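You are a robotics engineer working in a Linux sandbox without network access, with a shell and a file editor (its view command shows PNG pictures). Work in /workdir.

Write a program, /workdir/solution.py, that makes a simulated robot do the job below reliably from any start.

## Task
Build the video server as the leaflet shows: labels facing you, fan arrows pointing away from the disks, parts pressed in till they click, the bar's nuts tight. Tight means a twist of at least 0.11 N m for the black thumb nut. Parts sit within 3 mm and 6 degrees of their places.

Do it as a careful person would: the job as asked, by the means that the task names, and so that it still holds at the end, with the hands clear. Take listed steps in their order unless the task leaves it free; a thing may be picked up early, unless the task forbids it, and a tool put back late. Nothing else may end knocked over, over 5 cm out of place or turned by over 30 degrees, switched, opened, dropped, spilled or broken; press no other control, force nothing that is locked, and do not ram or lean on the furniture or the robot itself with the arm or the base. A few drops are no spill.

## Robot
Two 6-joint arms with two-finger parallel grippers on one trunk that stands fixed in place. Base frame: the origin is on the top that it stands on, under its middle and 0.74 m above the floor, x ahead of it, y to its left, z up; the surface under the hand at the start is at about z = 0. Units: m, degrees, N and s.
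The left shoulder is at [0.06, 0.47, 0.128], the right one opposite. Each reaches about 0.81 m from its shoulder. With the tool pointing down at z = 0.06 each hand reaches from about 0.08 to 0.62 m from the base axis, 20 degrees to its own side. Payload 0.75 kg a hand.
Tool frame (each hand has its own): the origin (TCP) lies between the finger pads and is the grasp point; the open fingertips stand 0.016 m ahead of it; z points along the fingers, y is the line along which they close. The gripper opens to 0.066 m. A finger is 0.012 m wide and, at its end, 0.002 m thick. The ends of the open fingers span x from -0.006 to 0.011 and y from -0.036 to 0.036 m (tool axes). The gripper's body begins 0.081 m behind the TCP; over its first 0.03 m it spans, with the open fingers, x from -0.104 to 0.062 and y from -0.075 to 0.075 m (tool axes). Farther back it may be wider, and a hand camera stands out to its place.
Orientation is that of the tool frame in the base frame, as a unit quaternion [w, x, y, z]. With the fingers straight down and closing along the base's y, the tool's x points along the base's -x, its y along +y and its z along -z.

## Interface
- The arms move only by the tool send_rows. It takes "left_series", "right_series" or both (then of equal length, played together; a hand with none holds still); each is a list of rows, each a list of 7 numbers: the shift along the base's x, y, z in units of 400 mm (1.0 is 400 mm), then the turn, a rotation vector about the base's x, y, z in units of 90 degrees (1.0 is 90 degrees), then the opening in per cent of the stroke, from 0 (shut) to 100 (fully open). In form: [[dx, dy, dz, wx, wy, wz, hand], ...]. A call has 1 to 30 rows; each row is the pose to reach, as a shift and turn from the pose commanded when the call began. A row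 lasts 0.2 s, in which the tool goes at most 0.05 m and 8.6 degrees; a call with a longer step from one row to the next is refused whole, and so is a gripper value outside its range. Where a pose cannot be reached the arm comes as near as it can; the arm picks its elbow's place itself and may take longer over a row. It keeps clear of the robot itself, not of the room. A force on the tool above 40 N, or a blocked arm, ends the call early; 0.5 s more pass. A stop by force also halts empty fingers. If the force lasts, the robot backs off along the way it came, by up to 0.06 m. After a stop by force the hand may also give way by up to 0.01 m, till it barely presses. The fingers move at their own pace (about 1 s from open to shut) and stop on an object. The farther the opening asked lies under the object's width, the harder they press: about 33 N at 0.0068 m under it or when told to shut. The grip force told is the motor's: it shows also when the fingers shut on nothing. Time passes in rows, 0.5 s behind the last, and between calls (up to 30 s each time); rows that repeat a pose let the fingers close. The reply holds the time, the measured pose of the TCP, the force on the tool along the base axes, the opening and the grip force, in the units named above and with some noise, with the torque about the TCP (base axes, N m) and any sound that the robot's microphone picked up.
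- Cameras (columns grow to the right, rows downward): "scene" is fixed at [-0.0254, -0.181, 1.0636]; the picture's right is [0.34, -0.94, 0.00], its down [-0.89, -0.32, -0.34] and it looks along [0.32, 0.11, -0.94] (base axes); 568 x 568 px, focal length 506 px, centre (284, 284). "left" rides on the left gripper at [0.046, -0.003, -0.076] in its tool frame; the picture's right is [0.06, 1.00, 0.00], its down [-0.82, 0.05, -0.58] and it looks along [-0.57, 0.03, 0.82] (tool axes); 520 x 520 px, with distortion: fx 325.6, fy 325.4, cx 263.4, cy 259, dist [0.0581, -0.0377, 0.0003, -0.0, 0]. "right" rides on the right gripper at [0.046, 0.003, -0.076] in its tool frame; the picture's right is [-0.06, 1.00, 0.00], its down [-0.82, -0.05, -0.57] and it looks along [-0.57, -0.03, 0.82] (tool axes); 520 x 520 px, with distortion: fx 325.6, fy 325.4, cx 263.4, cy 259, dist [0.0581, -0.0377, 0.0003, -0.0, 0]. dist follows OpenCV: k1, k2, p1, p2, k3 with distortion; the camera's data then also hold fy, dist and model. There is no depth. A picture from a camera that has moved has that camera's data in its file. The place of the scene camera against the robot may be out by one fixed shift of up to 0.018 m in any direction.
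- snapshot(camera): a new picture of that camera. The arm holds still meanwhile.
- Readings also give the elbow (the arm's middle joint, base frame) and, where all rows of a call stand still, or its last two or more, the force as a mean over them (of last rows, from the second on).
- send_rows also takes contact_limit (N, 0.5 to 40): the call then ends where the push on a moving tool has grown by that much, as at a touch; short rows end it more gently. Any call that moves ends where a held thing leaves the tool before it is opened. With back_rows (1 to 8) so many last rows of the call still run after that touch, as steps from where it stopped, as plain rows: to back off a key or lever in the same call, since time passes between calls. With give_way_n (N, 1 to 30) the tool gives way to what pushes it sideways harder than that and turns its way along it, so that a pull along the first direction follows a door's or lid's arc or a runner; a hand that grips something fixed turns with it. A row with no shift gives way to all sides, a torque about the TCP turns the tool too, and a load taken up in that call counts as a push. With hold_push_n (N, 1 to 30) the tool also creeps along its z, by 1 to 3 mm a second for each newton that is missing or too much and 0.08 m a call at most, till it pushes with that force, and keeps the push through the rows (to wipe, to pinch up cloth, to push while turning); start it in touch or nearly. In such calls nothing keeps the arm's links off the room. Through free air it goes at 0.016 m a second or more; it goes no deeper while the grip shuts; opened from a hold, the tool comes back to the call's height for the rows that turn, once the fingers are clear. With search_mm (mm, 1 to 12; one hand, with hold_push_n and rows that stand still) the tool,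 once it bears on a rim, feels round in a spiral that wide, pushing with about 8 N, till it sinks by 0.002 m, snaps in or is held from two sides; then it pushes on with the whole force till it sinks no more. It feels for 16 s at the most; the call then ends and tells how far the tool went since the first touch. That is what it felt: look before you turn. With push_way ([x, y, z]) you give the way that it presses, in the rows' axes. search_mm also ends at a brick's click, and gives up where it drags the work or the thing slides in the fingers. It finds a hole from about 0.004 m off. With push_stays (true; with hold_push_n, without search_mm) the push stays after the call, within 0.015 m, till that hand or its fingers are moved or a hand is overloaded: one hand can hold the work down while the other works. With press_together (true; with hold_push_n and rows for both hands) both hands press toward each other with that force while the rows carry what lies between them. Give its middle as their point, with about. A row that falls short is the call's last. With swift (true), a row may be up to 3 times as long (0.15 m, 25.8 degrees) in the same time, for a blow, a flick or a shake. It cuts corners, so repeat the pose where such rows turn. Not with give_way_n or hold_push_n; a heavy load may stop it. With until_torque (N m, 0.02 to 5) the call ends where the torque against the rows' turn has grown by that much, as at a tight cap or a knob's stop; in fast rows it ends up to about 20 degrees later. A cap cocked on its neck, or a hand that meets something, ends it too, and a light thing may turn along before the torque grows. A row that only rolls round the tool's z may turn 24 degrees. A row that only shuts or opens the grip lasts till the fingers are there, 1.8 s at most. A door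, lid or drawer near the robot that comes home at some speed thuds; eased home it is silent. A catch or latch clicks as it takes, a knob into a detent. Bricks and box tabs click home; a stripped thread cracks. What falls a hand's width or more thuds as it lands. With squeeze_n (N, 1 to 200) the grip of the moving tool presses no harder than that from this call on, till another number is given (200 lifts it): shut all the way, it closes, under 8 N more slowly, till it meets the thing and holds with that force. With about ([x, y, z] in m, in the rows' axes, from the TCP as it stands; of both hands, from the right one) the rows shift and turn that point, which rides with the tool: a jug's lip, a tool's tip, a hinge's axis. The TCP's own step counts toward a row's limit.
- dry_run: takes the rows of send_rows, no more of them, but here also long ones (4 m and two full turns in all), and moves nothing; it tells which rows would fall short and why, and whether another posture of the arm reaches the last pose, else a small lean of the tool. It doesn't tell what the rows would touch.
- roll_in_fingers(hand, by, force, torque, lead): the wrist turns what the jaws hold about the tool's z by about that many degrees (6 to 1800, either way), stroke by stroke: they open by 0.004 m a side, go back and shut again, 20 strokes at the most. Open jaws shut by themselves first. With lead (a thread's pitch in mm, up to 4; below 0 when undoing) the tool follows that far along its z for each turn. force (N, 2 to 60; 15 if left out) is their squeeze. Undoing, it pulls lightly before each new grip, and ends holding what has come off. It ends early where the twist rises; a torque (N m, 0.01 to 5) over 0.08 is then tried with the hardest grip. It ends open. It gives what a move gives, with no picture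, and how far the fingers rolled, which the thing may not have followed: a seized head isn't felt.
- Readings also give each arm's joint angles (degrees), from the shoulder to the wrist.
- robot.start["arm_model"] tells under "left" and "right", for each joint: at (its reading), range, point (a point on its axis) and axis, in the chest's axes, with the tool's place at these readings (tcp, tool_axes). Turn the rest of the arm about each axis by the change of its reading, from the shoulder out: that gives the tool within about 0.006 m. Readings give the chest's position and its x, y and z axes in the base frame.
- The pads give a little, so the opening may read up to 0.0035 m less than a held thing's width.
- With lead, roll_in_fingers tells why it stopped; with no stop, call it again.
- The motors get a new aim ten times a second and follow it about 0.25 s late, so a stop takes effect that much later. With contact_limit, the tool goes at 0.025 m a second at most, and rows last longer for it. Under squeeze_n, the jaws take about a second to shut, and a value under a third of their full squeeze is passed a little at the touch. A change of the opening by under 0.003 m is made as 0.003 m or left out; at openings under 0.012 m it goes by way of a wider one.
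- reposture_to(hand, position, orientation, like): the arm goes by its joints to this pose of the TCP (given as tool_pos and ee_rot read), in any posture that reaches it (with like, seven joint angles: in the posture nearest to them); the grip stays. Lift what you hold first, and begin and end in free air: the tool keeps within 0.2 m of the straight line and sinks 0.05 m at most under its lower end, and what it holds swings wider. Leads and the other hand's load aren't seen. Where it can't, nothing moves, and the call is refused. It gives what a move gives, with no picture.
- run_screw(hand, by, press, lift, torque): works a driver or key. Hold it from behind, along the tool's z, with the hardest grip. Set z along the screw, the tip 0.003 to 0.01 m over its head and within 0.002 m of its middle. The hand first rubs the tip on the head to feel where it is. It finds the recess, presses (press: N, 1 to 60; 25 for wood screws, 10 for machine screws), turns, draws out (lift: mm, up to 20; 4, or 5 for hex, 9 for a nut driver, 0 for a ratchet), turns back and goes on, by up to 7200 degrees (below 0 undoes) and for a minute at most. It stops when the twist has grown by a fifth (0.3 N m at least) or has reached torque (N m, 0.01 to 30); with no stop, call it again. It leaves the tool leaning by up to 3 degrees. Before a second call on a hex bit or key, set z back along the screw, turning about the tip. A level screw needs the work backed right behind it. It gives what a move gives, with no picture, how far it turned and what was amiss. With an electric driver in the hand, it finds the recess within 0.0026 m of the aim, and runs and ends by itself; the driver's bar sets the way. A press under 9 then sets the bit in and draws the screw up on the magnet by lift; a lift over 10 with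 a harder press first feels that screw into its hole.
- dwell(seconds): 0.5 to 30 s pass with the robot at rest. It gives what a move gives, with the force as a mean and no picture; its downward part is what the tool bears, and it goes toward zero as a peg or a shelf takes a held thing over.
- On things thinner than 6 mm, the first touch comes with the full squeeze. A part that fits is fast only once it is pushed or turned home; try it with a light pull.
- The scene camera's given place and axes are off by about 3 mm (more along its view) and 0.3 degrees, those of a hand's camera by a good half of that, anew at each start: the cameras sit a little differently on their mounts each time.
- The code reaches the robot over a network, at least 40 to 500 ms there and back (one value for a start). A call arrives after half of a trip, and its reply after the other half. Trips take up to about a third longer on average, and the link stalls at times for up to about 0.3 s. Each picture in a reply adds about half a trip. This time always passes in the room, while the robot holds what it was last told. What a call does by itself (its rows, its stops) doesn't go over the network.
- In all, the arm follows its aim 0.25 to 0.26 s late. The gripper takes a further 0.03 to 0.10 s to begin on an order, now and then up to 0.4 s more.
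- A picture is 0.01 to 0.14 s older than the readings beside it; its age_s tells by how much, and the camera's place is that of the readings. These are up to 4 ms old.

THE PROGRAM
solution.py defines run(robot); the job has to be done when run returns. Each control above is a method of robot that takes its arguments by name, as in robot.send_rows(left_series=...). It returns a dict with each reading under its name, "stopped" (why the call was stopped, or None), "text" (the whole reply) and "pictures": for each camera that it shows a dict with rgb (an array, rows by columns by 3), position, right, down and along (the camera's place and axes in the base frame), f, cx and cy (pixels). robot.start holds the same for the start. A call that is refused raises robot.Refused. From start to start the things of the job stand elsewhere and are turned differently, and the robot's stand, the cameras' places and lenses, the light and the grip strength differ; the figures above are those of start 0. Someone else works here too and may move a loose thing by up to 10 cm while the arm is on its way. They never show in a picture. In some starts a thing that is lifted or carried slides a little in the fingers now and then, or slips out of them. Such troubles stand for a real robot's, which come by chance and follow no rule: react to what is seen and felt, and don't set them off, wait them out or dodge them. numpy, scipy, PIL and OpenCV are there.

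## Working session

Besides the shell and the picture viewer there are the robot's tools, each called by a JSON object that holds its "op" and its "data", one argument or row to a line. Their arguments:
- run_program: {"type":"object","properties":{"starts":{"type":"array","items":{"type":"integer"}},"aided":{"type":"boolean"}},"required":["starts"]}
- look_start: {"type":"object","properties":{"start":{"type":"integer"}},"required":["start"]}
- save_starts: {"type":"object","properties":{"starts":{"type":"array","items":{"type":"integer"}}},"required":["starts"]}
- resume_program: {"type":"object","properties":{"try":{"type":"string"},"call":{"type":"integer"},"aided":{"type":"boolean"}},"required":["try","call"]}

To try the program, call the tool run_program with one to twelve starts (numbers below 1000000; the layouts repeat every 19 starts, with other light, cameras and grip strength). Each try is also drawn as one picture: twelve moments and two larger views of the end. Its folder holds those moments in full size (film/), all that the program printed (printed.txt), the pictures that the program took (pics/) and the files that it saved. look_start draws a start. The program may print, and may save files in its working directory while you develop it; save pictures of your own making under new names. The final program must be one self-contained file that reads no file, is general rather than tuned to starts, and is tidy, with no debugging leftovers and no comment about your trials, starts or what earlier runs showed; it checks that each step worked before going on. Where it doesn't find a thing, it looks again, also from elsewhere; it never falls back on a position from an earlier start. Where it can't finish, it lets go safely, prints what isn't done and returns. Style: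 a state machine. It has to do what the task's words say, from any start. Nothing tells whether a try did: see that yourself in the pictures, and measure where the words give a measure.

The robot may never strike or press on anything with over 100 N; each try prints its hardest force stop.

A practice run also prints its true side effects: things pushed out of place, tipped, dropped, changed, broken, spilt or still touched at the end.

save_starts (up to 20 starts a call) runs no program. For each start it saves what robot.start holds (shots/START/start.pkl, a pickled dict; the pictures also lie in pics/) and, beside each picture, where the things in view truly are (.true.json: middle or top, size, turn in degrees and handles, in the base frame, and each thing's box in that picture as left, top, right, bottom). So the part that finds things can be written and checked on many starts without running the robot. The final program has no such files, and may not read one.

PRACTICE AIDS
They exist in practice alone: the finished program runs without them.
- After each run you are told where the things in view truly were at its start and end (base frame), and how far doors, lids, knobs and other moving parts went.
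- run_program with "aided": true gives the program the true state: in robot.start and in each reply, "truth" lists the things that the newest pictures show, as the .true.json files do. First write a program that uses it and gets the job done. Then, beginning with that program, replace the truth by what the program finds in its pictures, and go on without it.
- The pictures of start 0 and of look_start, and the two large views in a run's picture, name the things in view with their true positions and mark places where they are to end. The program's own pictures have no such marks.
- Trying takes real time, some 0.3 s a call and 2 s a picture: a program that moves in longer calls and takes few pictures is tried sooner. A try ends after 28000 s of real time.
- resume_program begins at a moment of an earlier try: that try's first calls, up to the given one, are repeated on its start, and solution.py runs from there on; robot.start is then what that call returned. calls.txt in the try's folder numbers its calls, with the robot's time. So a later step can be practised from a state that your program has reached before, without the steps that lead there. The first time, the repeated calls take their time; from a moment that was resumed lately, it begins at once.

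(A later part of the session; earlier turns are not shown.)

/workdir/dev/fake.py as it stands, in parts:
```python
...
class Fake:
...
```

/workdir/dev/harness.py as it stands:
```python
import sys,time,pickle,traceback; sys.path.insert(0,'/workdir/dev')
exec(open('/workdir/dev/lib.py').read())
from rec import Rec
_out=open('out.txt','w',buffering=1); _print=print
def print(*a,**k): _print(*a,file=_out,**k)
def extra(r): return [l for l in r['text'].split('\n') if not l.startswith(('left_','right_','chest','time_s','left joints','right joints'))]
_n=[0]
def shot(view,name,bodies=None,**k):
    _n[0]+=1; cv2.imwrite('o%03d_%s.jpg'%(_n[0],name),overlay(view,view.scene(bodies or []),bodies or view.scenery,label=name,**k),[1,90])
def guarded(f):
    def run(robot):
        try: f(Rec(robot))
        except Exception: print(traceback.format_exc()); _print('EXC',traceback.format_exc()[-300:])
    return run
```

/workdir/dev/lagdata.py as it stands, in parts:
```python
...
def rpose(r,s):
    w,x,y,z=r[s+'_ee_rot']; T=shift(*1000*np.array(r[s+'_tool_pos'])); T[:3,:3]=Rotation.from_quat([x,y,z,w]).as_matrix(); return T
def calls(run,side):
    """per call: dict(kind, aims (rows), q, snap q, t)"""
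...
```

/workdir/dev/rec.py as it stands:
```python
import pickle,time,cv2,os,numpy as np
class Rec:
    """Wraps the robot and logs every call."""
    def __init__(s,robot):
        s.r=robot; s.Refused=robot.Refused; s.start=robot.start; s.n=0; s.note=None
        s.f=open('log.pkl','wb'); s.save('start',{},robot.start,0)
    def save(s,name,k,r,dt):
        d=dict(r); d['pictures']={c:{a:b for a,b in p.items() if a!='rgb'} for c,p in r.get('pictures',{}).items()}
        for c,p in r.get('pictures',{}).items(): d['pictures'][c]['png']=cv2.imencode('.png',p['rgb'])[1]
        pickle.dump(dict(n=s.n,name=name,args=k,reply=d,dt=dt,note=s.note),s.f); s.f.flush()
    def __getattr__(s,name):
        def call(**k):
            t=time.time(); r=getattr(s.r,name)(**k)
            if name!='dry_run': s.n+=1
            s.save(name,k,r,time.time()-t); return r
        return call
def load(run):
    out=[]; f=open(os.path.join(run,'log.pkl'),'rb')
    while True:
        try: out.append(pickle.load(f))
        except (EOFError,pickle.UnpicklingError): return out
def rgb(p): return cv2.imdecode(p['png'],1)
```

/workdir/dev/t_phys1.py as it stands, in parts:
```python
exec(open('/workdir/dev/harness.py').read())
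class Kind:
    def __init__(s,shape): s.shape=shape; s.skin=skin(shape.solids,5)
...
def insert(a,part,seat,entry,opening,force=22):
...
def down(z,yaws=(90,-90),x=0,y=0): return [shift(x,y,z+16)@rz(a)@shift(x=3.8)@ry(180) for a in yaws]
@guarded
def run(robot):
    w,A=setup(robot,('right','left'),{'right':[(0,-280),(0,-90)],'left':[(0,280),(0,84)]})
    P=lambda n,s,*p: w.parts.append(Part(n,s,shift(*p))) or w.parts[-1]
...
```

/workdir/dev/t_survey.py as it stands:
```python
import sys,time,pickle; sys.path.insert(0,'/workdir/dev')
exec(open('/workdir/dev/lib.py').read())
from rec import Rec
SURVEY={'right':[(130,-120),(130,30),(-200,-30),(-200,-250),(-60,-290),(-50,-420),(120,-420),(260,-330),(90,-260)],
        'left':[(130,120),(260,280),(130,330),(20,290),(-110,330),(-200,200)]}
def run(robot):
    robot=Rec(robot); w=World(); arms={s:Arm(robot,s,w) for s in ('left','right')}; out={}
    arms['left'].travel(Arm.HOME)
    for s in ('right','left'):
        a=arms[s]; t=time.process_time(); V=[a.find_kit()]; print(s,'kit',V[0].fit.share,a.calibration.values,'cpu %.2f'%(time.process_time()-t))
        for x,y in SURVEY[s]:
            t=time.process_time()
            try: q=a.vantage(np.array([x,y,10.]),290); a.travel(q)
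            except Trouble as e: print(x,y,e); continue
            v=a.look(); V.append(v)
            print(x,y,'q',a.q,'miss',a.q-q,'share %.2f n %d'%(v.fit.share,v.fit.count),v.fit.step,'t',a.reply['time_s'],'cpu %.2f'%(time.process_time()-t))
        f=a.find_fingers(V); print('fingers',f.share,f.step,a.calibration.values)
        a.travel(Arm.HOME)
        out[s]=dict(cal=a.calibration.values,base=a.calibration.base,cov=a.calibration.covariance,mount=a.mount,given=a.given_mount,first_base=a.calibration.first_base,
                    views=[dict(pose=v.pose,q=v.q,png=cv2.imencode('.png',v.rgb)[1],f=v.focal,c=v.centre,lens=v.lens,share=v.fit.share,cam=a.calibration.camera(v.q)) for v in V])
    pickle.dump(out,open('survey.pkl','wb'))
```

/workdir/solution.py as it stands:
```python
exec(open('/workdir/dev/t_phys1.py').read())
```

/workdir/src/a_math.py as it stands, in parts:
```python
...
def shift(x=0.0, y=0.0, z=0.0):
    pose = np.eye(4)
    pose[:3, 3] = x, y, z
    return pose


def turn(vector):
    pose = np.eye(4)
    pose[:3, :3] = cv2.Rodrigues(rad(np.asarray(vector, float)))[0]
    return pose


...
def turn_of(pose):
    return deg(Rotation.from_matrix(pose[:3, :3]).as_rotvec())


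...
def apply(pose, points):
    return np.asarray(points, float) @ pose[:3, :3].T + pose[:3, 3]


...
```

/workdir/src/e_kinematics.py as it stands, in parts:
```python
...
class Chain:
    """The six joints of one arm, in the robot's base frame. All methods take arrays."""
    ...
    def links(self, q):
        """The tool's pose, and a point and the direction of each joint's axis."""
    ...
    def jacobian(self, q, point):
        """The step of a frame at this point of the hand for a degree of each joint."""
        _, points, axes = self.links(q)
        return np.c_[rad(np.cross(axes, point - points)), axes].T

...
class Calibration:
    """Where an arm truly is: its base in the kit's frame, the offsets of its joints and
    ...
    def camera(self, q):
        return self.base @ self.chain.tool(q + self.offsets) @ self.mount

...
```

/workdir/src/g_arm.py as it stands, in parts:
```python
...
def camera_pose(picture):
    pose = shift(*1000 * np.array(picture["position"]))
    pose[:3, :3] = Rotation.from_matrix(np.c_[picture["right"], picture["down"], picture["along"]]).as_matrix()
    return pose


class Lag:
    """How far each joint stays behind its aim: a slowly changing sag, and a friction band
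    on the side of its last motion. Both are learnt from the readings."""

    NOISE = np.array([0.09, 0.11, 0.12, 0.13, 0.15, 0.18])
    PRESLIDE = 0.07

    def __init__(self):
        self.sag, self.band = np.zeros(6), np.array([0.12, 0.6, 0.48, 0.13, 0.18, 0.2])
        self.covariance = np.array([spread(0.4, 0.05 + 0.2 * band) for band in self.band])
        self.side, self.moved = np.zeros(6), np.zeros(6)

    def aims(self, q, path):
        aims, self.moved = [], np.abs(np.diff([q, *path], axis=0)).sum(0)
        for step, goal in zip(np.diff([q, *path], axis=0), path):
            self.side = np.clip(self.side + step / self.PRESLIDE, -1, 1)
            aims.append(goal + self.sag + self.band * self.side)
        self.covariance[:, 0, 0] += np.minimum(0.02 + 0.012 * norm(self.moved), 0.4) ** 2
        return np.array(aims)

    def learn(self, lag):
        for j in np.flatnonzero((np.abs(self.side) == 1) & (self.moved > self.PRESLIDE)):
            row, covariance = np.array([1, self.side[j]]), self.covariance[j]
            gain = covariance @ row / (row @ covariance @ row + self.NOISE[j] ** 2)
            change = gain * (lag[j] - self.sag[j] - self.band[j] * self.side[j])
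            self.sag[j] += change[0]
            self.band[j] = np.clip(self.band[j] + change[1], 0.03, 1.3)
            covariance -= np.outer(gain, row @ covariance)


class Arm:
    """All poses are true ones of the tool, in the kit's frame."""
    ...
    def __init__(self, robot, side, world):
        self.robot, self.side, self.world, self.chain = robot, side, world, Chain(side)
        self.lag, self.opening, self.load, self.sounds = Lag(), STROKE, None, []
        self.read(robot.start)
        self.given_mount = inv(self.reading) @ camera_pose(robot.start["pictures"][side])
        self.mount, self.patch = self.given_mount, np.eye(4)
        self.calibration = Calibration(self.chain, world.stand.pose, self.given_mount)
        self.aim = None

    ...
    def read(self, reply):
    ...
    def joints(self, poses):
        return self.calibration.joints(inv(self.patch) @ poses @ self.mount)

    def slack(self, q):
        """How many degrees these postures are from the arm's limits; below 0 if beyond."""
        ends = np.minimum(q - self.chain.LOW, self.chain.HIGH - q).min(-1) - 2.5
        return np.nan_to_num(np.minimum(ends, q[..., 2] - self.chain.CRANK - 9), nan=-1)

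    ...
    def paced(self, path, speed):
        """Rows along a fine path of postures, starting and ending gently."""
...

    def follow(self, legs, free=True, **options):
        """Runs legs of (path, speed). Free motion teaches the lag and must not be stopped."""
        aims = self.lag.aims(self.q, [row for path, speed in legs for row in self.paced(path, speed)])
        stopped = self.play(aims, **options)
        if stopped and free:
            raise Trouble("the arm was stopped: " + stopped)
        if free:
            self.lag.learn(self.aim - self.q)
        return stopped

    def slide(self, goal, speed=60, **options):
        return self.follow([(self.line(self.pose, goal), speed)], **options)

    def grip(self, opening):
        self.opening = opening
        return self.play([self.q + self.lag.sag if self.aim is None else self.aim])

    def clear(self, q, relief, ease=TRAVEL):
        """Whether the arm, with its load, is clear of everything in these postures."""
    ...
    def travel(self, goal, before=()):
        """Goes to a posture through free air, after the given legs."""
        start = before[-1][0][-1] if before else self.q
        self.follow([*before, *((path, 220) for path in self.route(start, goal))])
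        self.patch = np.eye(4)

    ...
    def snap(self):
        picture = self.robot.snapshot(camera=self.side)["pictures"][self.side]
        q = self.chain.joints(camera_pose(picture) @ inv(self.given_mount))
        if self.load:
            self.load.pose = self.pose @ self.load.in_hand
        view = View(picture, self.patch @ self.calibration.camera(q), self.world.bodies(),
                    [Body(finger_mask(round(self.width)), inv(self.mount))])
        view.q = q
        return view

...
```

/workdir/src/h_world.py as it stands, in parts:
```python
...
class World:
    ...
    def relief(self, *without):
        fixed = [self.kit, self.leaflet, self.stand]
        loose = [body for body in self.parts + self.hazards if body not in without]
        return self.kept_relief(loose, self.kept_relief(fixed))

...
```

```bash
cd /workdir; cat > /tmp/a.py <<'E'
__name__='x'; exec(open('/workdir/dev/lagdata.py').read())
for run in ('runs/008_start0','runs/008_start12','runs/004_start1'):
  L=load(run)
  for side in ('left','right'):
    ch=Chain(side); S=[(rpose(L[0]['reply'],side),camera_pose(L[0]['reply']['pictures'][side]),True,0)]
    for a,b in zip(L[1:],L[2:]):
        if b['name']=='snapshot' and b['args']['camera']==side and a['name']=='send_rows' and side+'_series' in a['args']:
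            S.append((rpose(a['reply'],side),camera_pose(b['reply']['pictures'][side]),np.abs(np.array(a['args'][side+'_series'])[:,:6]).max()<1e-9,a['n']))
    A=np.vstack([np.c_[T[:3,:3],np.eye(3)] for T,C,k,n in S]); b=np.concatenate([C[:3,3]-T[:3,3] for T,C,k,n in S])
    x=np.linalg.lstsq(A,b,rcond=None)[0]; r=(b-A@x).reshape(-1,3); K=np.array([s[2] for s in S])
    print(run,side,len(S),x,'res moving',r[~K].std(0),'still',r[K].std(0),'start',r[0])
    x=np.linalg.lstsq(A[:,:3],b,rcond=None)[0]; r=(b-A[:,:3]@x).reshape(-1,3); print('     tool only',x,r[~K].std(0),r[K].std(0),r[0])
    if run.endswith('t0') and side=='left':
        for s,e in zip(S,r): print(s[3],s[2],e,turn_of(inv(S[0][1])@S[0][0]@inv(s[0])@s[1]),ch.joints(s[0]).round())
E
python /tmp/a.py
```

```text
runs/008_start0 left 29 [ 46.46  -2.79 -74.03   0.39  -1.13   1.44] res moving [0.34 0.18 0.35] still [0.15 0.14 0.15] start [-0.01  0.01 -0.01]
     tool only [ 45.57  -2.91 -75.46] [0.57 0.43 0.38] [0.52 0.4  0.15] [-0.53 -0.98  0.02]
0 True [-0.53 -0.98  0.02] [-0.  0.  0.] [ 51.  11.  66.  -0. 104.  51.]
12 False [-0.08 -1.32 -0.29] [-0.08 -0.02 -0.12] [60.  1. 89.  8. 72. 52.]
14 False [-1.11 -0.53  0.54] [0.18 0.11 0.2 ] [48.  3. 98. -0. 93. 45.]
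16 False [-0.51 -1.05  0.19] [-0.09 -0.08 -0.12] [53. 11. 86. 14. 81. 46.]
105 False [ 0.45 -0.31 -0.52] [-0.01  0.09 -0.  ] [ 39.  -8. 119.   2.  71. -52.]
110 False [ 0.74 -0.48  0.69] [-0.01  0.01  0.02] [ 39.  -7. 122.   1.  67. -52.]
113 False [ 0.22 -0.44 -0.75] [ 0.05 -0.    0.01] [ 66.  19.  85.   2.  78. -25.]
120 True [ 0.53 -0.08 -0.24] [-0.09 -0.03  0.03] [ 66.  20.  90.   1.  70. -24.]
125 True [ 0.65 -0.08  0.07] [-0.11 -0.   -0.02] [ 67.  18.  84.   1.  79. -24.]
127 False [-0.02  0.15 -0.32] [-0.08 -0.06  0.12] [ 30.   5. 104.   2.  71. -60.]
132 False [ 0.88 -0.37  0.07] [-0.08  0.03 -0.12] [ 30.   5. 107.   2.  69. -61.]
135 False [ 0.15 -0.03 -0.01] [0.03 0.03 0.01] [ 62.  21.  81.   1.  78. -29.]
142 True [ 0.59 -0.45 -0.12] [-0.11  0.   -0.01] [ 62.  23.  86.   2.  71. -28.]
147 True [ 0.88 -0.48  0.28] [0.07 0.   0.03] [ 62.  20.  80.   2.  79. -28.]
149 False [-0.1   0.04 -0.42] [-0.05  0.09 -0.05] [ 46. -16. 125.   2.  71. -45.]
154 False [ 0.56 -0.37  0.31] [0.01 0.07 0.  ] [ 46. -14. 127.   2.  69. -45.]
157 False [ 0.66 -0.34  0.07] [-0.01  0.07 -0.04] [ 58.  25.  73.   2.  83. -32.]
163 True [ 0.57 -0.32  0.08] [-0.04 -0.02  0.04] [ 58.  26.  79.   2.  75. -32.]
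168 True [ 0.43 -0.45  0.09] [0.03 0.08 0.  ] [ 58.  24.  73.   2.  83. -33.]
170 False [-0.04 -0.07 -0.29] [-0.05  0.03  0.03] [ 34.  -3. 113.   2.  70. -57.]
175 False [ 0.31 -0.22  0.24] [-0.1   0.03  0.04] [ 35.  -1. 115.   2.  68. -56.]
178 False [ 0.94 -0.27  0.06] [-0.02  0.01 -0.03] [ 55.  30.  67.   1.  85. -36.]
183 True [ 0.34 -0.16  0.19] [-0.06  0.08  0.03] [ 55.  30.  74.   1.  76. -36.]
188 True [ 0.5  -0.16  0.22] [-0.06 -0.01  0.09] [ 55.  28.  67.   1.  84. -36.]
190 False [-0.38 -1.06 -0.18] [-0.12 -0.09 -0.03] [ 49.   7. 106.   2.  68.  48.]
195 False [-0.31 -1.24  0.49] [-0.1  -0.08 -0.02] [ 50.  11. 109.   1.  61.  49.]
198 False [-0.9  -0.9  -0.16] [-0.01  0.01  0.01] [60. 23. 77.  1. 81. 59.]
204 True [-0.68 -1.18  0.27] [-0.02  0.02 -0.08] [60. 23. 82.  1. 74. 59.]
209 True [-0.48 -1.15  0.1 ] [-0.03 -0.01 -0.03] [60. 21. 76.  1. 83. 59.]
runs/008_start0 right 24 [ 46.41   2.85 -75.71  -1.11   0.35   0.8 ] res moving [0.24 0.21 0.28] still [0.14 0.14 0.11] start [-0.12  0.31 -0.13]
     tool only [ 46.31   3.75 -76.45] [0.72 0.28 0.28] [0.38 0.26 0.1 ] [-1.33 -0.25 -0.05]
runs/008_start12 left 29 [ 46.42  -2.95 -74.67   1.48  -0.16   0.64] res moving [0.19 0.17 0.37] still [0.18 0.12 0.18] start [-0.2   0.07 -0.03]
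     tool only [ 45.85  -2.01 -75.34] [0.3  0.74 0.39] [0.22 0.69 0.18] [ 0.7  -1.02 -0.07]
runs/008_start12 right 24 [ 46.22   3.07 -73.37  -0.85  -1.23   3.22] res moving [0.23 0.14 0.2 ] still [0.24 0.12 0.17] start [-0.3   0.05  0.28]
     tool only [ 47.37   3.5  -76.59] [0.34 0.69 0.23] [0.21 0.52 0.17] [-0.03 -1.64  0.28]
runs/004_start1 left 37 [ 46.37  -2.75 -75.77  -1.07  -0.86  -0.35] res moving [0.27 0.3  0.28] still [0. 0. 0.] start [-0.05 -0.06  0.05]
     tool only [ 46.89  -3.   -75.22] [0.48 0.52 0.29] [0. 0. 0.] [-0.6  -0.68  0.24]
runs/004_start1 right 49 [ 46.37   2.73 -76.01   0.04   1.34   0.49] res moving [0.28 0.25 0.29] still [0. 0. 0.] start [-0.17  0.11 -0.34]
     tool only [ 46.62   3.27 -76.31] [0.51 0.4  0.31] [0. 0. 0.] [ 0.12  0.89 -0.13]
```

```bash
cd /workdir; python - <<'E'
p='src/g_arm.py'; s=open(p).read()
s=s.replace('''        self.given_mount = inv(self.reading) @ camera_pose(robot.start["pictures"][side])
        self.mount, self.patch = self.given_mount, np.eye(4)
        self.calibration = Calibration(self.chain, world.stand.pose, self.given_mount)
''','''        self.encoder = Encoder()
        self.encoder.tool(self.reading, camera_pose(robot.start["pictures"][side]))
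        self.mount, self.patch = self.encoder.mount, np.eye(4)
        self.calibration = Calibration(self.chain, world.stand.pose, self.mount)
''')
s=s.replace('''        q = self.chain.joints(camera_pose(picture) @ inv(self.given_mount))
''','''        q = self.q = self.chain.joints(self.encoder.tool(self.reading, camera_pose(picture)))
''')
s=s.replace('''class Lag:''','''class Encoder:
    """Turns a picture's camera pose, which is finer and newer than the last reading, into a
    reading. The two differ by a mount on the tool and by a shift in the base frame."""

    def __init__(self):
        self.rows, self.values, self.turns = [np.c_[np.zeros((3, 3)), 0.15 * np.eye(3)]], [np.zeros(3)], []

    def tool(self, reading, camera):
        self.rows.append(np.c_[reading[:3, :3], np.eye(3)])
        self.values.append(camera[:3, 3] - reading[:3, 3])
        self.turns.append(reading[:3, :3].T @ camera[:3, :3])
        places = np.linalg.lstsq(np.vstack(self.rows), np.concatenate(self.values), rcond=None)[0]
        self.mount = shift(*places[:3])
        self.mount[:3, :3] = Rotation.from_matrix(self.turns).mean().as_matrix()
        return shift(*-places[3:]) @ camera @ inv(self.mount)


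class Lag:''')
s=s.replace('''    def follow(self, legs, free=True, **options):
        """Runs legs of (path, speed). Free motion teaches the lag and must not be stopped."""
        aims = self.lag.aims(self.q, [row for path, speed in legs for row in self.paced(path, speed)])
''','''    def follow(self, legs, free=True, settle=2, **options):
        """Runs legs of (path, speed). Free motion teaches the lag and must not be stopped."""
        rows = [row for path, speed in legs for row in self.paced(path, speed)]
        aims = self.lag.aims(self.q, rows + rows[-1:] * settle)
''')
open(p,'w').write(s)
s=open('dev/t_survey.py').read()
s=s.replace("import sys,time,pickle; sys.path.insert(0,'/workdir/dev')\nexec(open('/workdir/dev/lib.py').read())\nfrom rec import Rec\n","exec(open('/workdir/dev/harness.py').read())\n")
s=s.replace("def run(robot):\n    robot=Rec(robot); ","@guarded\ndef run(robot):\n    ").replace("given=a.given_mount,","")
s+='''    rng=np.random.default_rng(int(robot.start['left_tool_pos'][0]*1e4))
    for s,a in arms.items():
        sg=a.chain.sign
        for k in range(9):
            while True:
                T=shift(rng.uniform(-200,150),-sg*rng.uniform(-80,400),rng.uniform(150,190))@rz(rng.uniform(-180,180))@turn(np.r_[rng.normal(size=2)*rng.choice([1,1,20]),0])@ry(180)
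                q=a.joints(np.array([T,shift(z=-30)@T]))
                if (a.slack(q)>3).all() and a.clear(q,w.relief()).all(): break
            try:
                a.travel(q[0]); a.snap()
                if k%3==0: a.grip(66); a.snap()
                a.slide(shift(z=-25)@T); a.snap()
                for u in range(3): a.slide(shift(*rng.normal(size=2)*1.0,-2*(k%2))@a.pose,30); a.snap()
                a.slide(shift(z=10)@a.pose); a.snap()
            except Trouble as e: print(e)
        a.travel(Arm.HOME)
'''
open('dev/t_lag.py','w').write(s)
E
echo "exec(open('/workdir/dev/t_lag.py').read())" > solution.py
cd /tmp/w; python - <<'E' 2>&1 | tail -5
exec(open('/workdir/dev/t_lag.py').read()); exec(open('/workdir/dev/fake.py').read())
f=Fake(); run(f); _print(f.t)
E
tail -3 out.txt | cut -c1-200
```

```text
288.4000000000003
-110 330 q [ 30.34  -4.97 105.86  16.81 104.68  51.74] miss [ 0.01 -0.01  0.01  0.    0.    0.02] share 1.00 n 328 [ 0.04  0.01  0.1  -0.   -0.   -0.01] t 46.4 cpu 0.12
-200 200 q [ 51.56  -6.19 108.15  28.13  94.15  45.06] miss [ 0.   -0.    0.    0.   -0.29 -0.24] share 1.00 n 575 [ 0.01  0.02 -0.1  -0.01 -0.01  0.01] t 48.9 cpu 0.14
fingers 0.9799569398036283 [-0.06  0.03 -0.06  0.02  0.06  0.  ] [22.09 15.39  0.01  0.01  0.02 -0.36 -0.35  0.   -0.03 -0.01  0.02  0.    0.1   0.03  0.03  0.01 -0.01 -0.  ]
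```

{"op": "run_program", "data": {
  "starts": [1,4,5,6,8,10]
}}

```text
start 1: the program ran to its end; ended at 292 s after 273 calls; force stops 0; side effects: none; picture: runs/009_start1/film.png
truly, at the start (base frame, m): disk clamp bar middle [0.345, 0.185, 0.02], turned -90.0 degrees; heat sink middle [0.465, -0.225, 0.022], turned -90.0 degrees; red disk drive middle [0.33, 0.285, 0.046], turned -90.0 degrees; yellow disk drive middle [0.42, 0.285, 0.046], turned -90.0 degrees; green disk drive middle [0.285, 0.285, 0.046], turned -90.0 degrees; blue disk drive middle [0.375, 0.285, 0.046], turned -90.0 degrees; black thumb nut middle [0.495, 0.284, 0.014], turned 5.0 degrees; case fan middle [0.28, -0.225, 0.038], turned -90.0 degrees; push pin middle [0.456, -0.151, 0.015], turned -34.0 degrees; black thumb nut middle [0.249, 0.327, 0.014], turned -69.0 degrees; case fan middle [0.37, -0.225, 0.038], turned -90.0 degrees; push pin middle [0.557, -0.278, 0.007], turned -51.0 degrees; memory module middle [0.28, -0.325, 0.023], turned -90.0 degrees; memory module middle [0.322, -0.325, 0.023], turned -90.0 degrees; camera power card middle [0.367, -0.33, 0.034], turned -90.0 degrees; power module middle [0.401, -0.384, 0.021], turned -89.0 degrees
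truly, at the end (base frame, m): disk clamp bar middle [0.345, 0.185, 0.02], turned -90.0 degrees; heat sink middle [0.465, -0.225, 0.022], turned -90.0 degrees; red disk drive middle [0.33, 0.285, 0.046], turned -90.0 degrees; yellow disk drive middle [0.42, 0.285, 0.046], turned -90.0 degrees; green disk drive middle [0.285, 0.285, 0.046], turned -90.0 degrees; blue disk drive middle [0.375, 0.285, 0.046], turned -90.0 degrees; black thumb nut middle [0.495, 0.284, 0.014], turned 5.0 degrees; case fan middle [0.28, -0.225, 0.038], turned -90.0 degrees; push pin middle [0.456, -0.151, 0.015], turned -34.0 degrees; black thumb nut middle [0.249, 0.327, 0.014], turned -69.0 degrees; case fan middle [0.37, -0.225, 0.038], turned -90.0 degrees; push pin middle [0.557, -0.278, 0.007], turned -51.0 degrees; memory module middle [0.28, -0.325, 0.023], turned -90.0 degrees; memory module middle [0.322, -0.325, 0.023], turned -90.0 degrees; camera power card middle [0.367, -0.33, 0.034], turned -90.0 degrees; power module middle [0.401, -0.384, 0.021], turned -89.0 degrees

start 4: the program ran to its end; ended at 269 s after 259 calls; force stops 0; side effects: none; picture: runs/009_start4/film.png
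truly, at the start (base frame, m): disk clamp bar middle [0.345, 0.235, 0.02], turned -90.0 degrees; heat sink middle [0.464, -0.175, 0.022], turned -90.0 degrees; red disk drive middle [0.33, 0.335, 0.046], turned -90.0 degrees; yellow disk drive middle [0.419, 0.335, 0.047], turned -90.0 degrees; green disk drive middle [0.285, 0.335, 0.046], turned -90.0 degrees; blue disk drive middle [0.375, 0.335, 0.047], turned -90.0 degrees; black thumb nut middle [0.584, 0.301, 0.006], turned 130.0 degrees; case fan middle [0.533, -0.224, 0.018], turned 0.0 degrees; push pin middle [0.222, -0.325, 0.015], turned -25.0 degrees; black thumb nut middle [0.467, 0.089, 0.014], turned 132.0 degrees; case fan middle [0.37, -0.175, 0.038], turned -90.0 degrees; push pin middle [0.426, -0.333, 0.015], turned -51.0 degrees; memory module middle [0.28, -0.275, 0.023], turned -90.0 degrees; memory module middle [0.322, -0.275, 0.023], turned -90.0 degrees; camera power card middle [0.367, -0.28, 0.034], turned -90.0 degrees; power module middle [0.242, -0.418, 0.013], turned -151.0 degrees
truly, at the end (base frame, m): disk clamp bar middle [0.345, 0.235, 0.02], turned -90.0 degrees; heat sink middle [0.464, -0.175, 0.022], turned -90.0 degrees; red disk drive middle [0.33, 0.335, 0.046], turned -90.0 degrees; yellow disk drive middle [0.419, 0.335, 0.047], turned -90.0 degrees; green disk drive middle [0.285, 0.335, 0.046], turned -90.0 degrees; blue disk drive middle [0.375, 0.335, 0.047], turned -90.0 degrees; black thumb nut middle [0.584, 0.301, 0.006], turned 130.0 degrees; case fan middle [0.533, -0.224, 0.018], turned 0.0 degrees; push pin middle [0.222, -0.325, 0.015], turned -25.0 degrees; black thumb nut middle [0.467, 0.089, 0.014], turned 132.0 degrees; case fan middle [0.37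, -0.175, 0.038], turned -90.0 degrees; push pin middle [0.426, -0.333, 0.015], turned -51.0 degrees; memory module middle [0.28, -0.275, 0.023], turned -90.0 degrees; memory module middle [0.322, -0.275, 0.023], turned -90.0 degrees; camera power card middle [0.367, -0.28, 0.034], turned -90.0 degrees; power module middle [0.242, -0.418, 0.013], turned -151.0 degrees

start 5: the program ran to its end; ended at 274 s after 258 calls; force stops 0; side effects: none; picture: runs/009_start5/film.png
truly, at the start (base frame, m): disk clamp bar middle [0.295, 0.235, 0.02], turned -90.0 degrees; heat sink middle [0.415, -0.175, 0.022], turned -90.0 degrees; red disk drive middle [0.28, 0.335, 0.046], turned -90.0 degrees; yellow disk drive middle [0.37, 0.335, 0.046], turned -90.0 degrees; green disk drive middle [0.235, 0.335, 0.046], turned -90.0 degrees; blue disk drive middle [0.325, 0.335, 0.046], turned -90.0 degrees; black thumb nut middle [0.493, 0.331, 0.006], turned 143.0 degrees; case fan middle [0.322, -0.383, 0.017], turned -90.0 degrees; push pin middle [0.419, -0.028, 0.015], turned -98.0 degrees; black thumb nut middle [0.529, 0.29, 0.006], turned -83.0 degrees; case fan middle [0.537, -0.253, 0.013], turned -99.0 degrees; memory module middle [0.23, -0.275, 0.023], turned -90.0 degrees; memory module middle [0.272, -0.275, 0.023], turned -90.0 degrees; camera power card middle [0.317, -0.28, 0.034], turned -90.0 degrees; power module middle [0.074, -0.323, 0.013], turned -2.0 degrees; video server chassis middle [0.285, 0.033, 0.058], turned -90.0 degrees
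truly, at the end (base frame, m): disk clamp bar middle [0.295, 0.235, 0.02], turned -90.0 degrees; heat sink middle [0.415, -0.175, 0.022], turned -90.0 degrees; red disk drive middle [0.28, 0.335, 0.046], turned -90.0 degrees; yellow disk drive middle [0.37, 0.335, 0.046], turned -90.0 degrees; green disk drive middle [0.235, 0.335, 0.046], turned -90.0 degrees; blue disk drive middle [0.325, 0.335, 0.046], turned -90.0 degrees; black thumb nut middle [0.493, 0.331, 0.006], turned 143.0 degrees; case fan middle [0.322, -0.383, 0.017], turned -90.0 degrees; black thumb nut middle [0.529, 0.29, 0.006], turned -83.0 degrees; case fan middle [0.537, -0.253, 0.013], turned -99.0 degrees; push pin middle [0.468, -0.337, 0.007], turned 15.0 degrees; memory module middle [0.23, -0.275, 0.023], turned -90.0 degrees; memory module middle [0.272, -0.275, 0.023], turned -90.0 degrees; camera power card middle [0.317, -0.28, 0.034], turned -90.0 degrees; power module middle [0.074, -0.323, 0.013], turned -2.0 degrees; yellow cloth middle [0.288, 0.497, 0.019], its own corners [[0.176, 0.512, 0.005], [0.217, 0.485, 0.001], [0.35, 0.438, 0.001], [0.343, 0.596, 0.002]], 23% lying open

start 6: the program ran to its end; ended at 256 s after 269 calls; force stops 0; side effects: none; picture: runs/009_start6/film.png
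truly, at the start (base frame, m): disk clamp bar middle [0.345, 0.185, 0.02], turned -90.0 degrees; heat sink middle [0.465, -0.225, 0.022], turned -90.0 degrees; red disk drive middle [0.33, 0.285, 0.046], turned -90.0 degrees; yellow disk drive middle [0.42, 0.285, 0.046], turned -90.0 degrees; green disk drive middle [0.285, 0.285, 0.046], turned -90.0 degrees; blue disk drive middle [0.375, 0.285, 0.046], turned -90.0 degrees; black thumb nut middle [0.476, 0.16, 0.014], turned -13.0 degrees; case fan middle [0.596, -0.385, 0.013], turned -29.0 degrees; push pin middle [0.615, -0.298, 0.007], turned 15.0 degrees; black thumb nut middle [0.58, 0.339, 0.006], turned 140.0 degrees; case fan middle [0.216, -0.433, 0.017], turned -90.0 degrees; push pin middle [0.484, -0.12, 0.015], turned -160.0 degrees; memory module middle [0.28, -0.325, 0.023], turned -90.0 degrees; memory module middle [0.322, -0.325, 0.023], turned -90.0 degrees; camera power card middle [0.367, -0.33, 0.034], turned -90.0 degrees; power module middle [0.461, -0.396, 0.021], turned 10.0 degrees
truly, at the end (base frame, m): heat sink middle [0.465, -0.225, 0.022], turned -90.0 degrees; red disk drive middle [0.33, 0.285, 0.046], turned -90.0 degrees; yellow disk drive middle [0.42, 0.285, 0.046], turned -90.0 degrees; green disk drive middle [0.285, 0.285, 0.046], turned -90.0 degrees; blue disk drive middle [0.375, 0.285, 0.046], turned -90.0 degrees; case fan middle [0.596, -0.385, 0.013], turned -29.0 degrees; push pin middle [0.615, -0.298, 0.007], turned 15.0 degrees; black thumb nut middle [0.58, 0.339, 0.006], turned 140.0 degrees; case fan middle [0.216, -0.433, 0.017], turned -90.0 degrees; push pin middle [0.484, -0.12, 0.015], turned -160.0 degrees; memory module middle [0.28, -0.325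, 0.023], turned -90.0 degrees; memory module middle [0.322, -0.325, 0.023], turned -90.0 degrees; camera power card middle [0.367, -0.33, 0.034], turned -90.0 degrees; power module middle [0.461, -0.396, 0.021], turned 10.0 degrees; yellow cloth middle [0.338, 0.447, 0.019], its own corners [[0.226, 0.462, 0.005], [0.267, 0.435, 0.001], [0.4, 0.388, 0.001], [0.393, 0.546, 0.002]], 23% lying open; green cloth middle [0.503, 0.445, 0.018], its own corners [[0.553, 0.54, 0.001], [0.539, 0.413, 0.002], [0.557, 0.342, 0.001], [0.432, 0.504, 0.001]], 29% lying open

start 8: the program ran to its end; ended at 352 s after 273 calls; force stops 0; side effects: none; picture: runs/009_start8/film.png
truly, at the start (base frame, m): disk clamp bar middle [0.345, 0.235, 0.02], turned -90.0 degrees; heat sink middle [0.463, -0.208, 0.022], turned -111.0 degrees; red disk drive middle [0.33, 0.335, 0.046], turned -90.0 degrees; yellow disk drive middle [0.42, 0.335, 0.046], turned -90.0 degrees; green disk drive middle [0.285, 0.335, 0.046], turned -90.0 degrees; blue disk drive middle [0.375, 0.335, 0.046], turned -90.0 degrees; black thumb nut middle [0.499, 0.178, 0.014], turned 93.0 degrees; case fan middle [0.28, -0.175, 0.038], turned -90.0 degrees; push pin middle [0.443, -0.412, 0.007], turned 141.0 degrees; black thumb nut middle [0.629, 0.241, 0.006], turned 6.0 degrees; case fan middle [0.223, -0.343, 0.021], turned -124.0 degrees; push pin middle [0.09, -0.162, 0.007], turned 175.0 degrees; memory module middle [0.28, -0.275, 0.023], turned -90.0 degrees; memory module middle [0.322, -0.275, 0.023], turned -90.0 degrees; camera power card middle [0.367, -0.28, 0.034], turned -90.0 degrees; power module middle [0.32, -0.379, 0.013], turned 7.0 degrees
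truly, at the end (base frame, m): disk clamp bar middle [0.345, 0.235, 0.02], turned -90.0 degrees; heat sink middle [0.463, -0.208, 0.022], turned -111.0 degrees; red disk drive middle [0.33, 0.335, 0.046], turned -90.0 degrees; yellow disk drive middle [0.42, 0.335, 0.046], turned -90.0 degrees; green disk drive middle [0.285, 0.335, 0.046], turned -90.0 degrees; blue disk drive middle [0.375, 0.335, 0.046], turned -90.0 degrees; black thumb nut middle [0.499, 0.178, 0.014], turned 93.0 degrees; case fan middle [0.28, -0.175, 0.038], turned -90.0 degrees; push pin middle [0.443, -0.412, 0.007], turned 141.0 degrees; black thumb nut middle [0.629, 0.241, 0.006], turned 6.0 degrees; case fan middle [0.223, -0.343, 0.021], turned -124.0 degrees; push pin middle [0.09, -0.162, 0.007], turned 175.0 degrees; memory module middle [0.28, -0.275, 0.023], turned -90.0 degrees; memory module middle [0.322, -0.275, 0.023], turned -90.0 degrees; camera power card middle [0.367, -0.28, 0.034], turned -90.0 degrees; power module middle [0.32, -0.379, 0.013], turned 7.0 degrees

start 10: the program ran to its end; ended at 284 s after 259 calls; force stops 0; side effects: none; picture: runs/009_start10/film.png
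truly, at the start (base frame, m): disk clamp bar middle [0.345, 0.185, 0.02], turned -90.0 degrees; heat sink middle [0.486, -0.164, 0.022], turned -91.0 degrees; red disk drive middle [0.33, 0.285, 0.046], turned -90.0 degrees; yellow disk drive middle [0.42, 0.285, 0.046], turned -90.0 degrees; green disk drive middle [0.285, 0.285, 0.046], turned -90.0 degrees; blue disk drive middle [0.375, 0.285, 0.046], turned -90.0 degrees; black thumb nut middle [0.586, 0.24, 0.006], turned 134.0 degrees; case fan middle [0.28, -0.225, 0.038], turned -90.0 degrees; black thumb nut middle [0.466, 0.299, 0.014], turned -33.0 degrees; case fan middle [0.257, -0.409, 0.019], turned -90.0 degrees; memory module middle [0.28, -0.325, 0.023], turned -90.0 degrees; memory module middle [0.322, -0.325, 0.023], turned -90.0 degrees; camera power card middle [0.367, -0.33, 0.034], turned -90.0 degrees; power module middle [0.46, -0.437, 0.017], turned -151.0 degrees; video server chassis middle [0.335, -0.017, 0.058], turned -90.0 degrees; video server kit board middle [0.355, -0.02, 0.017], turned -90.0 degrees
truly, at the end (base frame, m): disk clamp bar middle [0.345, 0.185, 0.02], turned -90.0 degrees; heat sink middle [0.486, -0.164, 0.022], turned -91.0 degrees; red disk drive middle [0.33, 0.285, 0.046], turned -90.0 degrees; yellow disk drive middle [0.42, 0.285, 0.046], turned -90.0 degrees; green disk drive middle [0.285, 0.285, 0.046], turned -90.0 degrees; blue disk drive middle [0.375, 0.285, 0.046], turned -90.0 degrees; black thumb nut middle [0.586, 0.24, 0.006], turned 134.0 degrees; case fan middle [0.28, -0.225, 0.038], turned -90.0 degrees; push pin middle [0.434, -0.344, 0.015], turned -36.0 degrees; black thumb nut middle [0.466, 0.299, 0.014], turned -33.0 degrees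; case fan middle [0.257, -0.409, 0.019], turned -90.0 degrees; push pin middle [0.435, -0.288, 0.015], turned 110.0 degrees; memory module middle [0.28, -0.325, 0.023], turned -90.0 degrees; memory module middle [0.322, -0.325, 0.023], turned -90.0 degrees; camera power card middle [0.367, -0.33, 0.034], turned -90.0 degrees; power module middle [0.46, -0.437, 0.017], turned -151.0 degrees
```

```bash
cd /workdir; cat > dev/lagfit.py <<'E'
__name__='x'; exec(open('/workdir/dev/lagdata.py').read())
import glob,pickle
def series(run,side):
    """calls with q from the camera (encoder fitted on all pairs)"""
    L=load(run); C=calls(run,side); ch=Chain(side); enc=Encoder(); by={c['n']:c for c in L}; pairs=[]
    for c in C:
        b=by.get(c['n']+1)
        if b and b['name']=='snapshot' and b['args']['camera']==side: pairs.append((c,rpose(by[c['n']]['reply'],side),camera_pose(b['reply']['pictures'][side])))
    for c,T,K in pairs: enc.tool(T,K)
    for c,T,K in pairs: c['qs']=ch.joints(enc.tool(T,K))
    return C
D={(r[-7:].strip('_'),s):series(r,s) for r in sorted(glob.glob('/workdir/runs/009_start*')) for s in ('left','right')}
pickle.dump(D,open('/workdir/dev/lag.pkl','wb'))
C=D['start1','left']; p=None; f=lambda v:' '.join('%6.2f'%x for x in v)
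for c in C[9:45]:
    q=c.get('qs',c['q'])
    if p is not None and c['aims'] is not None: print('%3d %-5s %2d'%(c['n'],c['kind'],len(c['aims'])),'dq',f(q-p),'| lag',f(c['aims'][-1]-q),'| s',f((q-c['q'])[1:3]),'q2 %.0f q3 %.0f'%(q[1],q[2]))
    p=q
E
python dev/lagfit.py
```

```text
 40 move  22 dq   6.39  43.69 -24.21   1.49  -6.27 143.84 | lag   0.04  -0.30  -0.77   0.07  -0.23   0.03 | s   0.05  -0.07 q2 18 q3 81
 42 still  1 dq   0.01   0.02  -0.05   0.00  -0.01  -0.00 | lag   0.04  -0.33  -0.72   0.07  -0.22   0.03 | s   0.03  -0.04 q2 18 q3 80
 44 move   4 dq  -0.00   0.44   3.49  -0.02  -4.17  -0.58 | lag  -0.12  -0.35   0.09  -0.01  -0.37  -0.07 | s  -0.01   0.06 q2 19 q3 84
 46 move   3 dq  -0.01   0.07   0.20   0.01  -0.11  -0.01 | lag  -0.06  -1.19   0.09   0.00  -0.23  -0.11 | s   0.08  -0.08 q2 19 q3 84
 48 move   3 dq   0.02   0.14  -0.27   0.05   0.04   0.01 | lag   0.11  -0.28  -0.81   0.05  -0.02   0.19 | s   0.00  -0.01 q2 19 q3 84
 50 move   3 dq  -0.10  -0.17   1.01   0.10  -0.54  -0.16 | lag  -0.04  -1.52  -0.14  -0.10  -0.02  -0.06 | s   0.02  -0.06 q2 19 q3 85
 52 move   3 dq   0.01  -0.19  -1.40   0.00   1.76  -0.00 | lag  -0.07  -1.67  -0.74   0.02   0.15   0.13 | s  -0.06   0.03 q2 19 q3 84
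 54 move  30 dq  21.58 -48.81  42.74  -3.80  -8.82 -196.43 | lag   0.07  -0.56  -0.14   0.03  -0.16  -0.38 | s   0.00   0.00 q2 -30 q3 126
 55 move   4 dq   0.73  -2.15   1.89   0.05  -0.47  -8.17 | lag   0.22  -0.37  -0.28  -0.17  -0.04  -0.28 | s  -0.06   0.05 q2 -32 q3 128
 57 move   5 dq   0.26   2.50   3.97  -0.14  -5.02  -0.25 | lag   0.13   0.22  -0.17   0.00  -0.04  -0.04 | s   0.09  -0.04 q2 -30 q3 132
 59 move   3 dq   0.35   0.49   0.24   0.02  -0.43   0.38 | lag   0.14   0.12  -0.19  -0.16  -0.05   0.13 | s   0.02  -0.01 q2 -29 q3 132
 61 move   3 dq   0.05   0.27   0.29  -0.01  -0.29   0.04 | lag   0.07   0.13  -0.18  -0.12  -0.17   0.09 | s  -0.02   0.06 q2 -29 q3 133
 63 move   3 dq   0.33  -0.43   0.36  -0.08  -0.20   0.39 | lag   0.01  -0.56  -0.03  -0.06  -0.21  -0.02 | s   0.02  -0.03 q2 -29 q3 133
 65 move   3 dq   0.16  -0.68  -1.66  -0.19   2.18   0.11 | lag  -0.18  -0.48  -0.93   0.09   0.16  -0.22 | s  -0.01  -0.01 q2 -30 q3 131
 67 move  30 dq -20.23  47.24 -50.23   1.16   5.62 191.47 | lag  -0.13  -0.30  -0.97   0.17   0.12   0.13 | s   0.00   0.00 q2 17 q3 81
 68 still  2 dq   0.01   0.08  -0.13  -0.01   0.10   0.19 | lag  -0.15  -0.38  -0.85   0.17   0.02  -0.06 | s  -0.04   0.05 q2 17 q3 81
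 70 move   4 dq   0.00   0.15   3.61   0.01  -4.62   0.02 | lag   0.08  -0.40   0.10   0.11  -0.32  -0.11 | s   0.04  -0.06 q2 17 q3 85
 72 move   3 dq  -0.25   0.30  -0.45  -0.01   0.12  -0.22 | lag  -0.09  -0.39  -0.74   0.14   0.01  -0.26 | s  -0.04   0.07 q2 18 q3 84
 74 move   3 dq   0.03   0.14  -0.27   0.01   0.13   0.04 | lag  -0.15  -0.41  -0.64   0.12  -0.06  -0.33 | s  -0.03   0.05 q2 18 q3 84
 76 move   3 dq  -0.01  -0.02   0.53   0.03  -0.22  -0.02 | lag  -0.03  -1.49  -0.18   0.10  -0.03  -0.18 | s  -0.05   0.07 q2 18 q3 84
 78 move   3 dq   0.00   0.01  -1.63   0.00   1.98  -0.02 | lag  -0.09  -1.82  -0.47   0.13  -0.21  -0.23 | s   0.03  -0.09 q2 18 q3 83
 80 move   6 dq   5.05 -11.43   9.30   1.15   1.37  21.66 | lag   0.16  -1.46   0.05  -0.05   0.12   0.21 | s  -0.06   0.04 q2 6 q3 92
 82 still  1 dq  -0.00  -0.03   0.04  -0.00   0.01  -0.01 | lag   0.16  -1.42   0.00  -0.04   0.11   0.22 | s  -0.08   0.06 q2 6 q3 92
 84 move   5 dq   0.21   0.60   4.02  -0.33  -4.67   0.30 | lag   0.11  -0.09  -0.27  -0.30   0.02   0.17 | s   0.01   0.00 q2 7 q3 96
 86 move   3 dq   0.03  -0.13   0.64  -0.29  -0.44   0.13 | lag  -0.01  -1.39  -0.07  -0.00  -0.10  -0.07 | s  -0.01  -0.02 q2 7 q3 97
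 88 move   3 dq   0.10  -0.24   0.70  -0.01  -0.42   0.11 | lag   0.17  -1.39  -0.03  -0.27  -0.15   0.25 | s   0.01  -0.01 q2 7 q3 97
 90 move   3 dq   0.22  -0.25   0.57  -0.01  -0.29   0.22 | lag   0.16  -1.39   0.11  -0.27  -0.28   0.21 | s   0.02  -0.07 q2 6 q3 98
 92 move   3 dq   0.09  -0.42  -1.19  -0.31   1.71   0.13 | lag   0.04  -1.37  -0.99   0.02   0.27   0.05 | s  -0.01  -0.01 q2 6 q3 97
 94 move  30 dq  39.85   0.01  -3.48  -1.16   1.63 -177.45 | lag   0.06  -0.66  -1.08  -0.06   0.50  -0.48 | s   0.00   0.00 q2 6 q3 93
 95 move   6 dq   4.34   0.10  -0.82  -0.01   0.71 -19.96 | lag   0.08  -0.68  -0.66  -0.16  -0.00  -0.02 | s   0.03  -0.02 q2 6 q3 93
 97 move   5 dq   0.02   0.69   4.30  -0.01  -5.23   0.17 | lag  -0.05  -0.11  -0.31   0.21   0.16   0.19 | s  -0.06   0.12 q2 7 q3 97
 99 move   3 dq  -0.04   0.11  -0.04   0.02   0.01  -0.03 | lag  -0.27  -0.27  -0.16   0.08  -0.13  -0.26 | s   0.00  -0.03 q2 7 q3 97
101 move   3 dq   0.03  -0.05   0.16  -0.01  -0.15   0.07 | lag  -0.21  -1.35  -0.06   0.10  -0.01  -0.18 | s   0.03  -0.12 q2 7 q3 97
103 move   3 dq  -0.01   0.68  -0.84   0.00   0.35  -0.04 | lag   0.12  -0.46  -0.59   0.08  -0.08   0.23 | s  -0.02   0.04 q2 7 q3 96
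105 move   3 dq   0.04  -0.47  -1.10  -0.00   1.59   0.05 | lag   0.03  -1.32  -1.08   0.11   0.38  -0.04 | s   0.03  -0.05 q2 7 q3 95
```

```bash
cd /workdir; cat > /tmp/a.py <<'E'
exec(open('/workdir/dev/lib.py').read()); import pickle
D=pickle.load(open('/workdir/dev/lag.pkl','rb')); R={}
def levers(ch,q):
    T,P,A=ch.links(q); pts=[P[2],P[3],apply(T,[-10,0,-100])]
    L=np.array([-np.cross(A,p-P)[:,2] for p in pts]).T/1000
    L[2:,0]=0; L[3:,1]=0; return L
for k,C in D.items():
    ch=Chain(k[1]); p=pa=None; rows=[]
    for c in C:
        q=c.get('qs',c['q'])
        if p is not None and c['kind']=='move' and 'qs' in c:
            a=np.vstack([pa,c['aims']]); d=np.diff(a,axis=0); side=np.zeros(6)
            for j in range(6):
                s=np.sign(d[np.abs(d[:,j])>1e-4,j]); 
                if len(s)==0: continue
                run=0
                for x in d[::-1,j]:
                    if x*s[-1]<-1e-4: break
                    run+=x
                if (len(a)<=7 and (q-p)[j]*s[-1]>0.1 and (s==s[-1]).all()) or abs(run)>2.5: side[j]=s[-1]
            rows.append((q,c['aims'][-1]-q,side,levers(ch,q),q-p,len(a),c['aims'][-1]))
        p=q; pa=c['aims'][-1] if c['aims'] is not None else None
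    R[k]=rows
pickle.dump(R,open('/tmp/R.pkl','wb'))
for m in ([0,0,1],[.5,.3,1],[1,.5,1],[2,1,1]):
  out=[]
  for j in range(6):
    res=[];co=[];r0=[]
    for k,rows in R.items():
        g=np.array([r[3][j]@m for r in rows]); s=np.array([r[2][j] for r in rows]); y=np.array([r[1][j] for r in rows]); u=s!=0
        A=np.c_[np.ones(len(g)),g,s,s*np.abs(g)][u]; x=np.linalg.lstsq(A,y[u],rcond=1e-3)[0]; res+=list((y[u]-A@x)*np.sqrt(u.sum()/(u.sum()-4))); co.append(x)
    out.append(np.std(res))
    if m==[.5,.3,1]: print(j,len(res),'mean',np.mean(co,0),'sd',np.std(co,0),'g range',g.min().round(2),g.max().round(2))
  print(m,np.array(out).round(3).tolist())
E
python /tmp/a.py
```

```text
[0, 0, 1] [0.129, 0.147, 0.222, 0.147, 0.197, 0.189]
0 394 mean [0.02 0.   0.12 0.  ] sd [0.03 0.   0.03 0.  ] g range 0.0 0.0
1 511 mean [ 0.03 -1.54  0.17  0.81] sd [0.15 0.28 0.05 0.12] g range 0.25 0.84
2 602 mean [ 0.06 -1.42  0.36  0.07] sd [1.61 4.16 0.83 2.17] g range 0.32 0.42
3 254 mean [ 0.02 -4.61  0.09  2.05] sd [0.06 4.17 0.03 3.78] g range -0.04 0.05
4 571 mean [ 0.   -1.57  0.16  1.12] sd [0.08 2.24 0.05 3.03] g range -0.06 0.03
5 445 mean [ 0.04 -8.78  0.14  2.24] sd [ 0.05 16.02  0.04 14.43] g range -0.01 0.0
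[0.5, 0.3, 1] [0.129, 0.145, 0.222, 0.147, 0.197, 0.189]
[1, 0.5, 1] [0.129, 0.145, 0.222, 0.147, 0.197, 0.189]
[2, 1, 1] [0.129, 0.145, 0.222, 0.147, 0.197, 0.189]
```

```bash
cd /workdir; cat > /tmp/b.py <<'E'
exec(open('/workdir/dev/lib.py').read()); import pickle
R=pickle.load(open('/tmp/R.pkl','rb')); m=[.5,.3,1]; E=[];TS=[];N=[];DQ=[]
for k,rows in R.items():
    e=np.full((len(rows),6),np.nan)
    for j in range(6):
        g=np.array([r[3][j]@m for r in rows]); s=np.array([r[2][j] for r in rows]); y=np.array([r[1][j] for r in rows]); u=s!=0
        A=np.c_[np.ones(len(g)),g,s,s*np.abs(g)][u]; 
        if j!=1: A=A[:,:3]
        x=np.linalg.lstsq(A,y[u],rcond=1e-3)[0]; e[u,j]=y[u]-A@x
    E.append(e); ch=Chain(k[1]); N+=[r[5] for r in rows]; DQ+=[r[2] for r in rows]
    for r,x in zip(rows,e):
        J=ch.jacobian(r[0],ch.tool(r[0])[:3,3]); TS.append(J@x if np.isfinite(x).all() else np.r_[np.nan,np.nan,(J[:,[1,2,4]]@x[[1,2,4]])[2],[np.nan]*3])
A=np.vstack(E); N=np.array(N); TS=np.array(TS); DQ=np.array(DQ)
print(np.ma.corrcoef(np.ma.masked_invalid(A).T).data)
print('lag1',[round(float(np.ma.corrcoef(np.ma.masked_invalid(np.c_[A[1:,j],A[:-1,j]]).T)[0,1]),2) for j in range(6)])
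for lo,hi in ((0,4),(5,7),(8,99)):
    u=(N>=lo)&(N<=hi); print(lo,hi,u.sum(),np.nanstd(A[u],0),'side-mean',np.nanmean((A*DQ)[u],0),'tool',np.nanstd(TS[u],0),np.isfinite(TS[u]).sum(0))
E
python /tmp/b.py 2>&1 | grep -v Warn; python dev/lagdata.py runs/006_start1 right 8 70 | awk '{print $1,$2,$3,$13,$14,$15,$16,$17,$18}' | sed -n '1,10p;50,62p'
```

```text
[[ 1.   -0.01  0.06 -0.37 -0.04  0.57]
 [-0.01  1.   -0.7  -0.05  0.35 -0.06]
 [ 0.06 -0.7   1.    0.01 -0.79  0.03]
 [-0.37 -0.05  0.01  1.    0.06 -0.44]
 [-0.04  0.35 -0.79  0.06  1.   -0.02]
 [ 0.57 -0.06  0.03 -0.44 -0.02  1.  ]]
lag1 [0.34, 0.17, 0.24, 0.08, 0.15, 0.15]
0 4 420 [0.12 0.13 0.2  0.14 0.18 0.17] side-mean [-0.01 -0.02 -0.01 -0.06 -0.03 -0.04] tool [0.5  0.28 0.61 0.06 0.17 0.04] [  3   3 159   3   3   3]
5 7 133 [0.12 0.14 0.22 0.14 0.19 0.18] side-mean [ 0.02  0.03  0.03  0.03  0.03 -0.  ] tool [0.66 0.6  0.78 0.14 0.13 0.17] [ 48  48 119  48  48  48]
8 99 176 [0.12 0.15 0.23 0.13 0.2  0.18] side-mean [0.   0.01 0.   0.02 0.03 0.05] tool [0.64 0.79 0.8  0.14 0.13 0.15] [ 65  65 132  65  65  65]
10 lost       
11 lost       
12 lost       
13 lost       
14 lost       
15 lost       
16 lost       
17 lost       
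18 lost       
19 lost       
59 lost       
60 lost       
61 lost       
62 lost       
63 lost       
64 lost       
65 lost       
66 lost       
67 lost       
68 repo 1 0.02 -0.19 -0.97 0.33 0.38 -0.16
69 repo 1 0.06 -0.09 -1.04 0.31 0.50 -0.02
70 repo 1 0.30 -0.19 -0.99 0.07 0.41 0.33
71 repo 1 0.25 -0.19 -0.94 0.23 0.35 0.45
```

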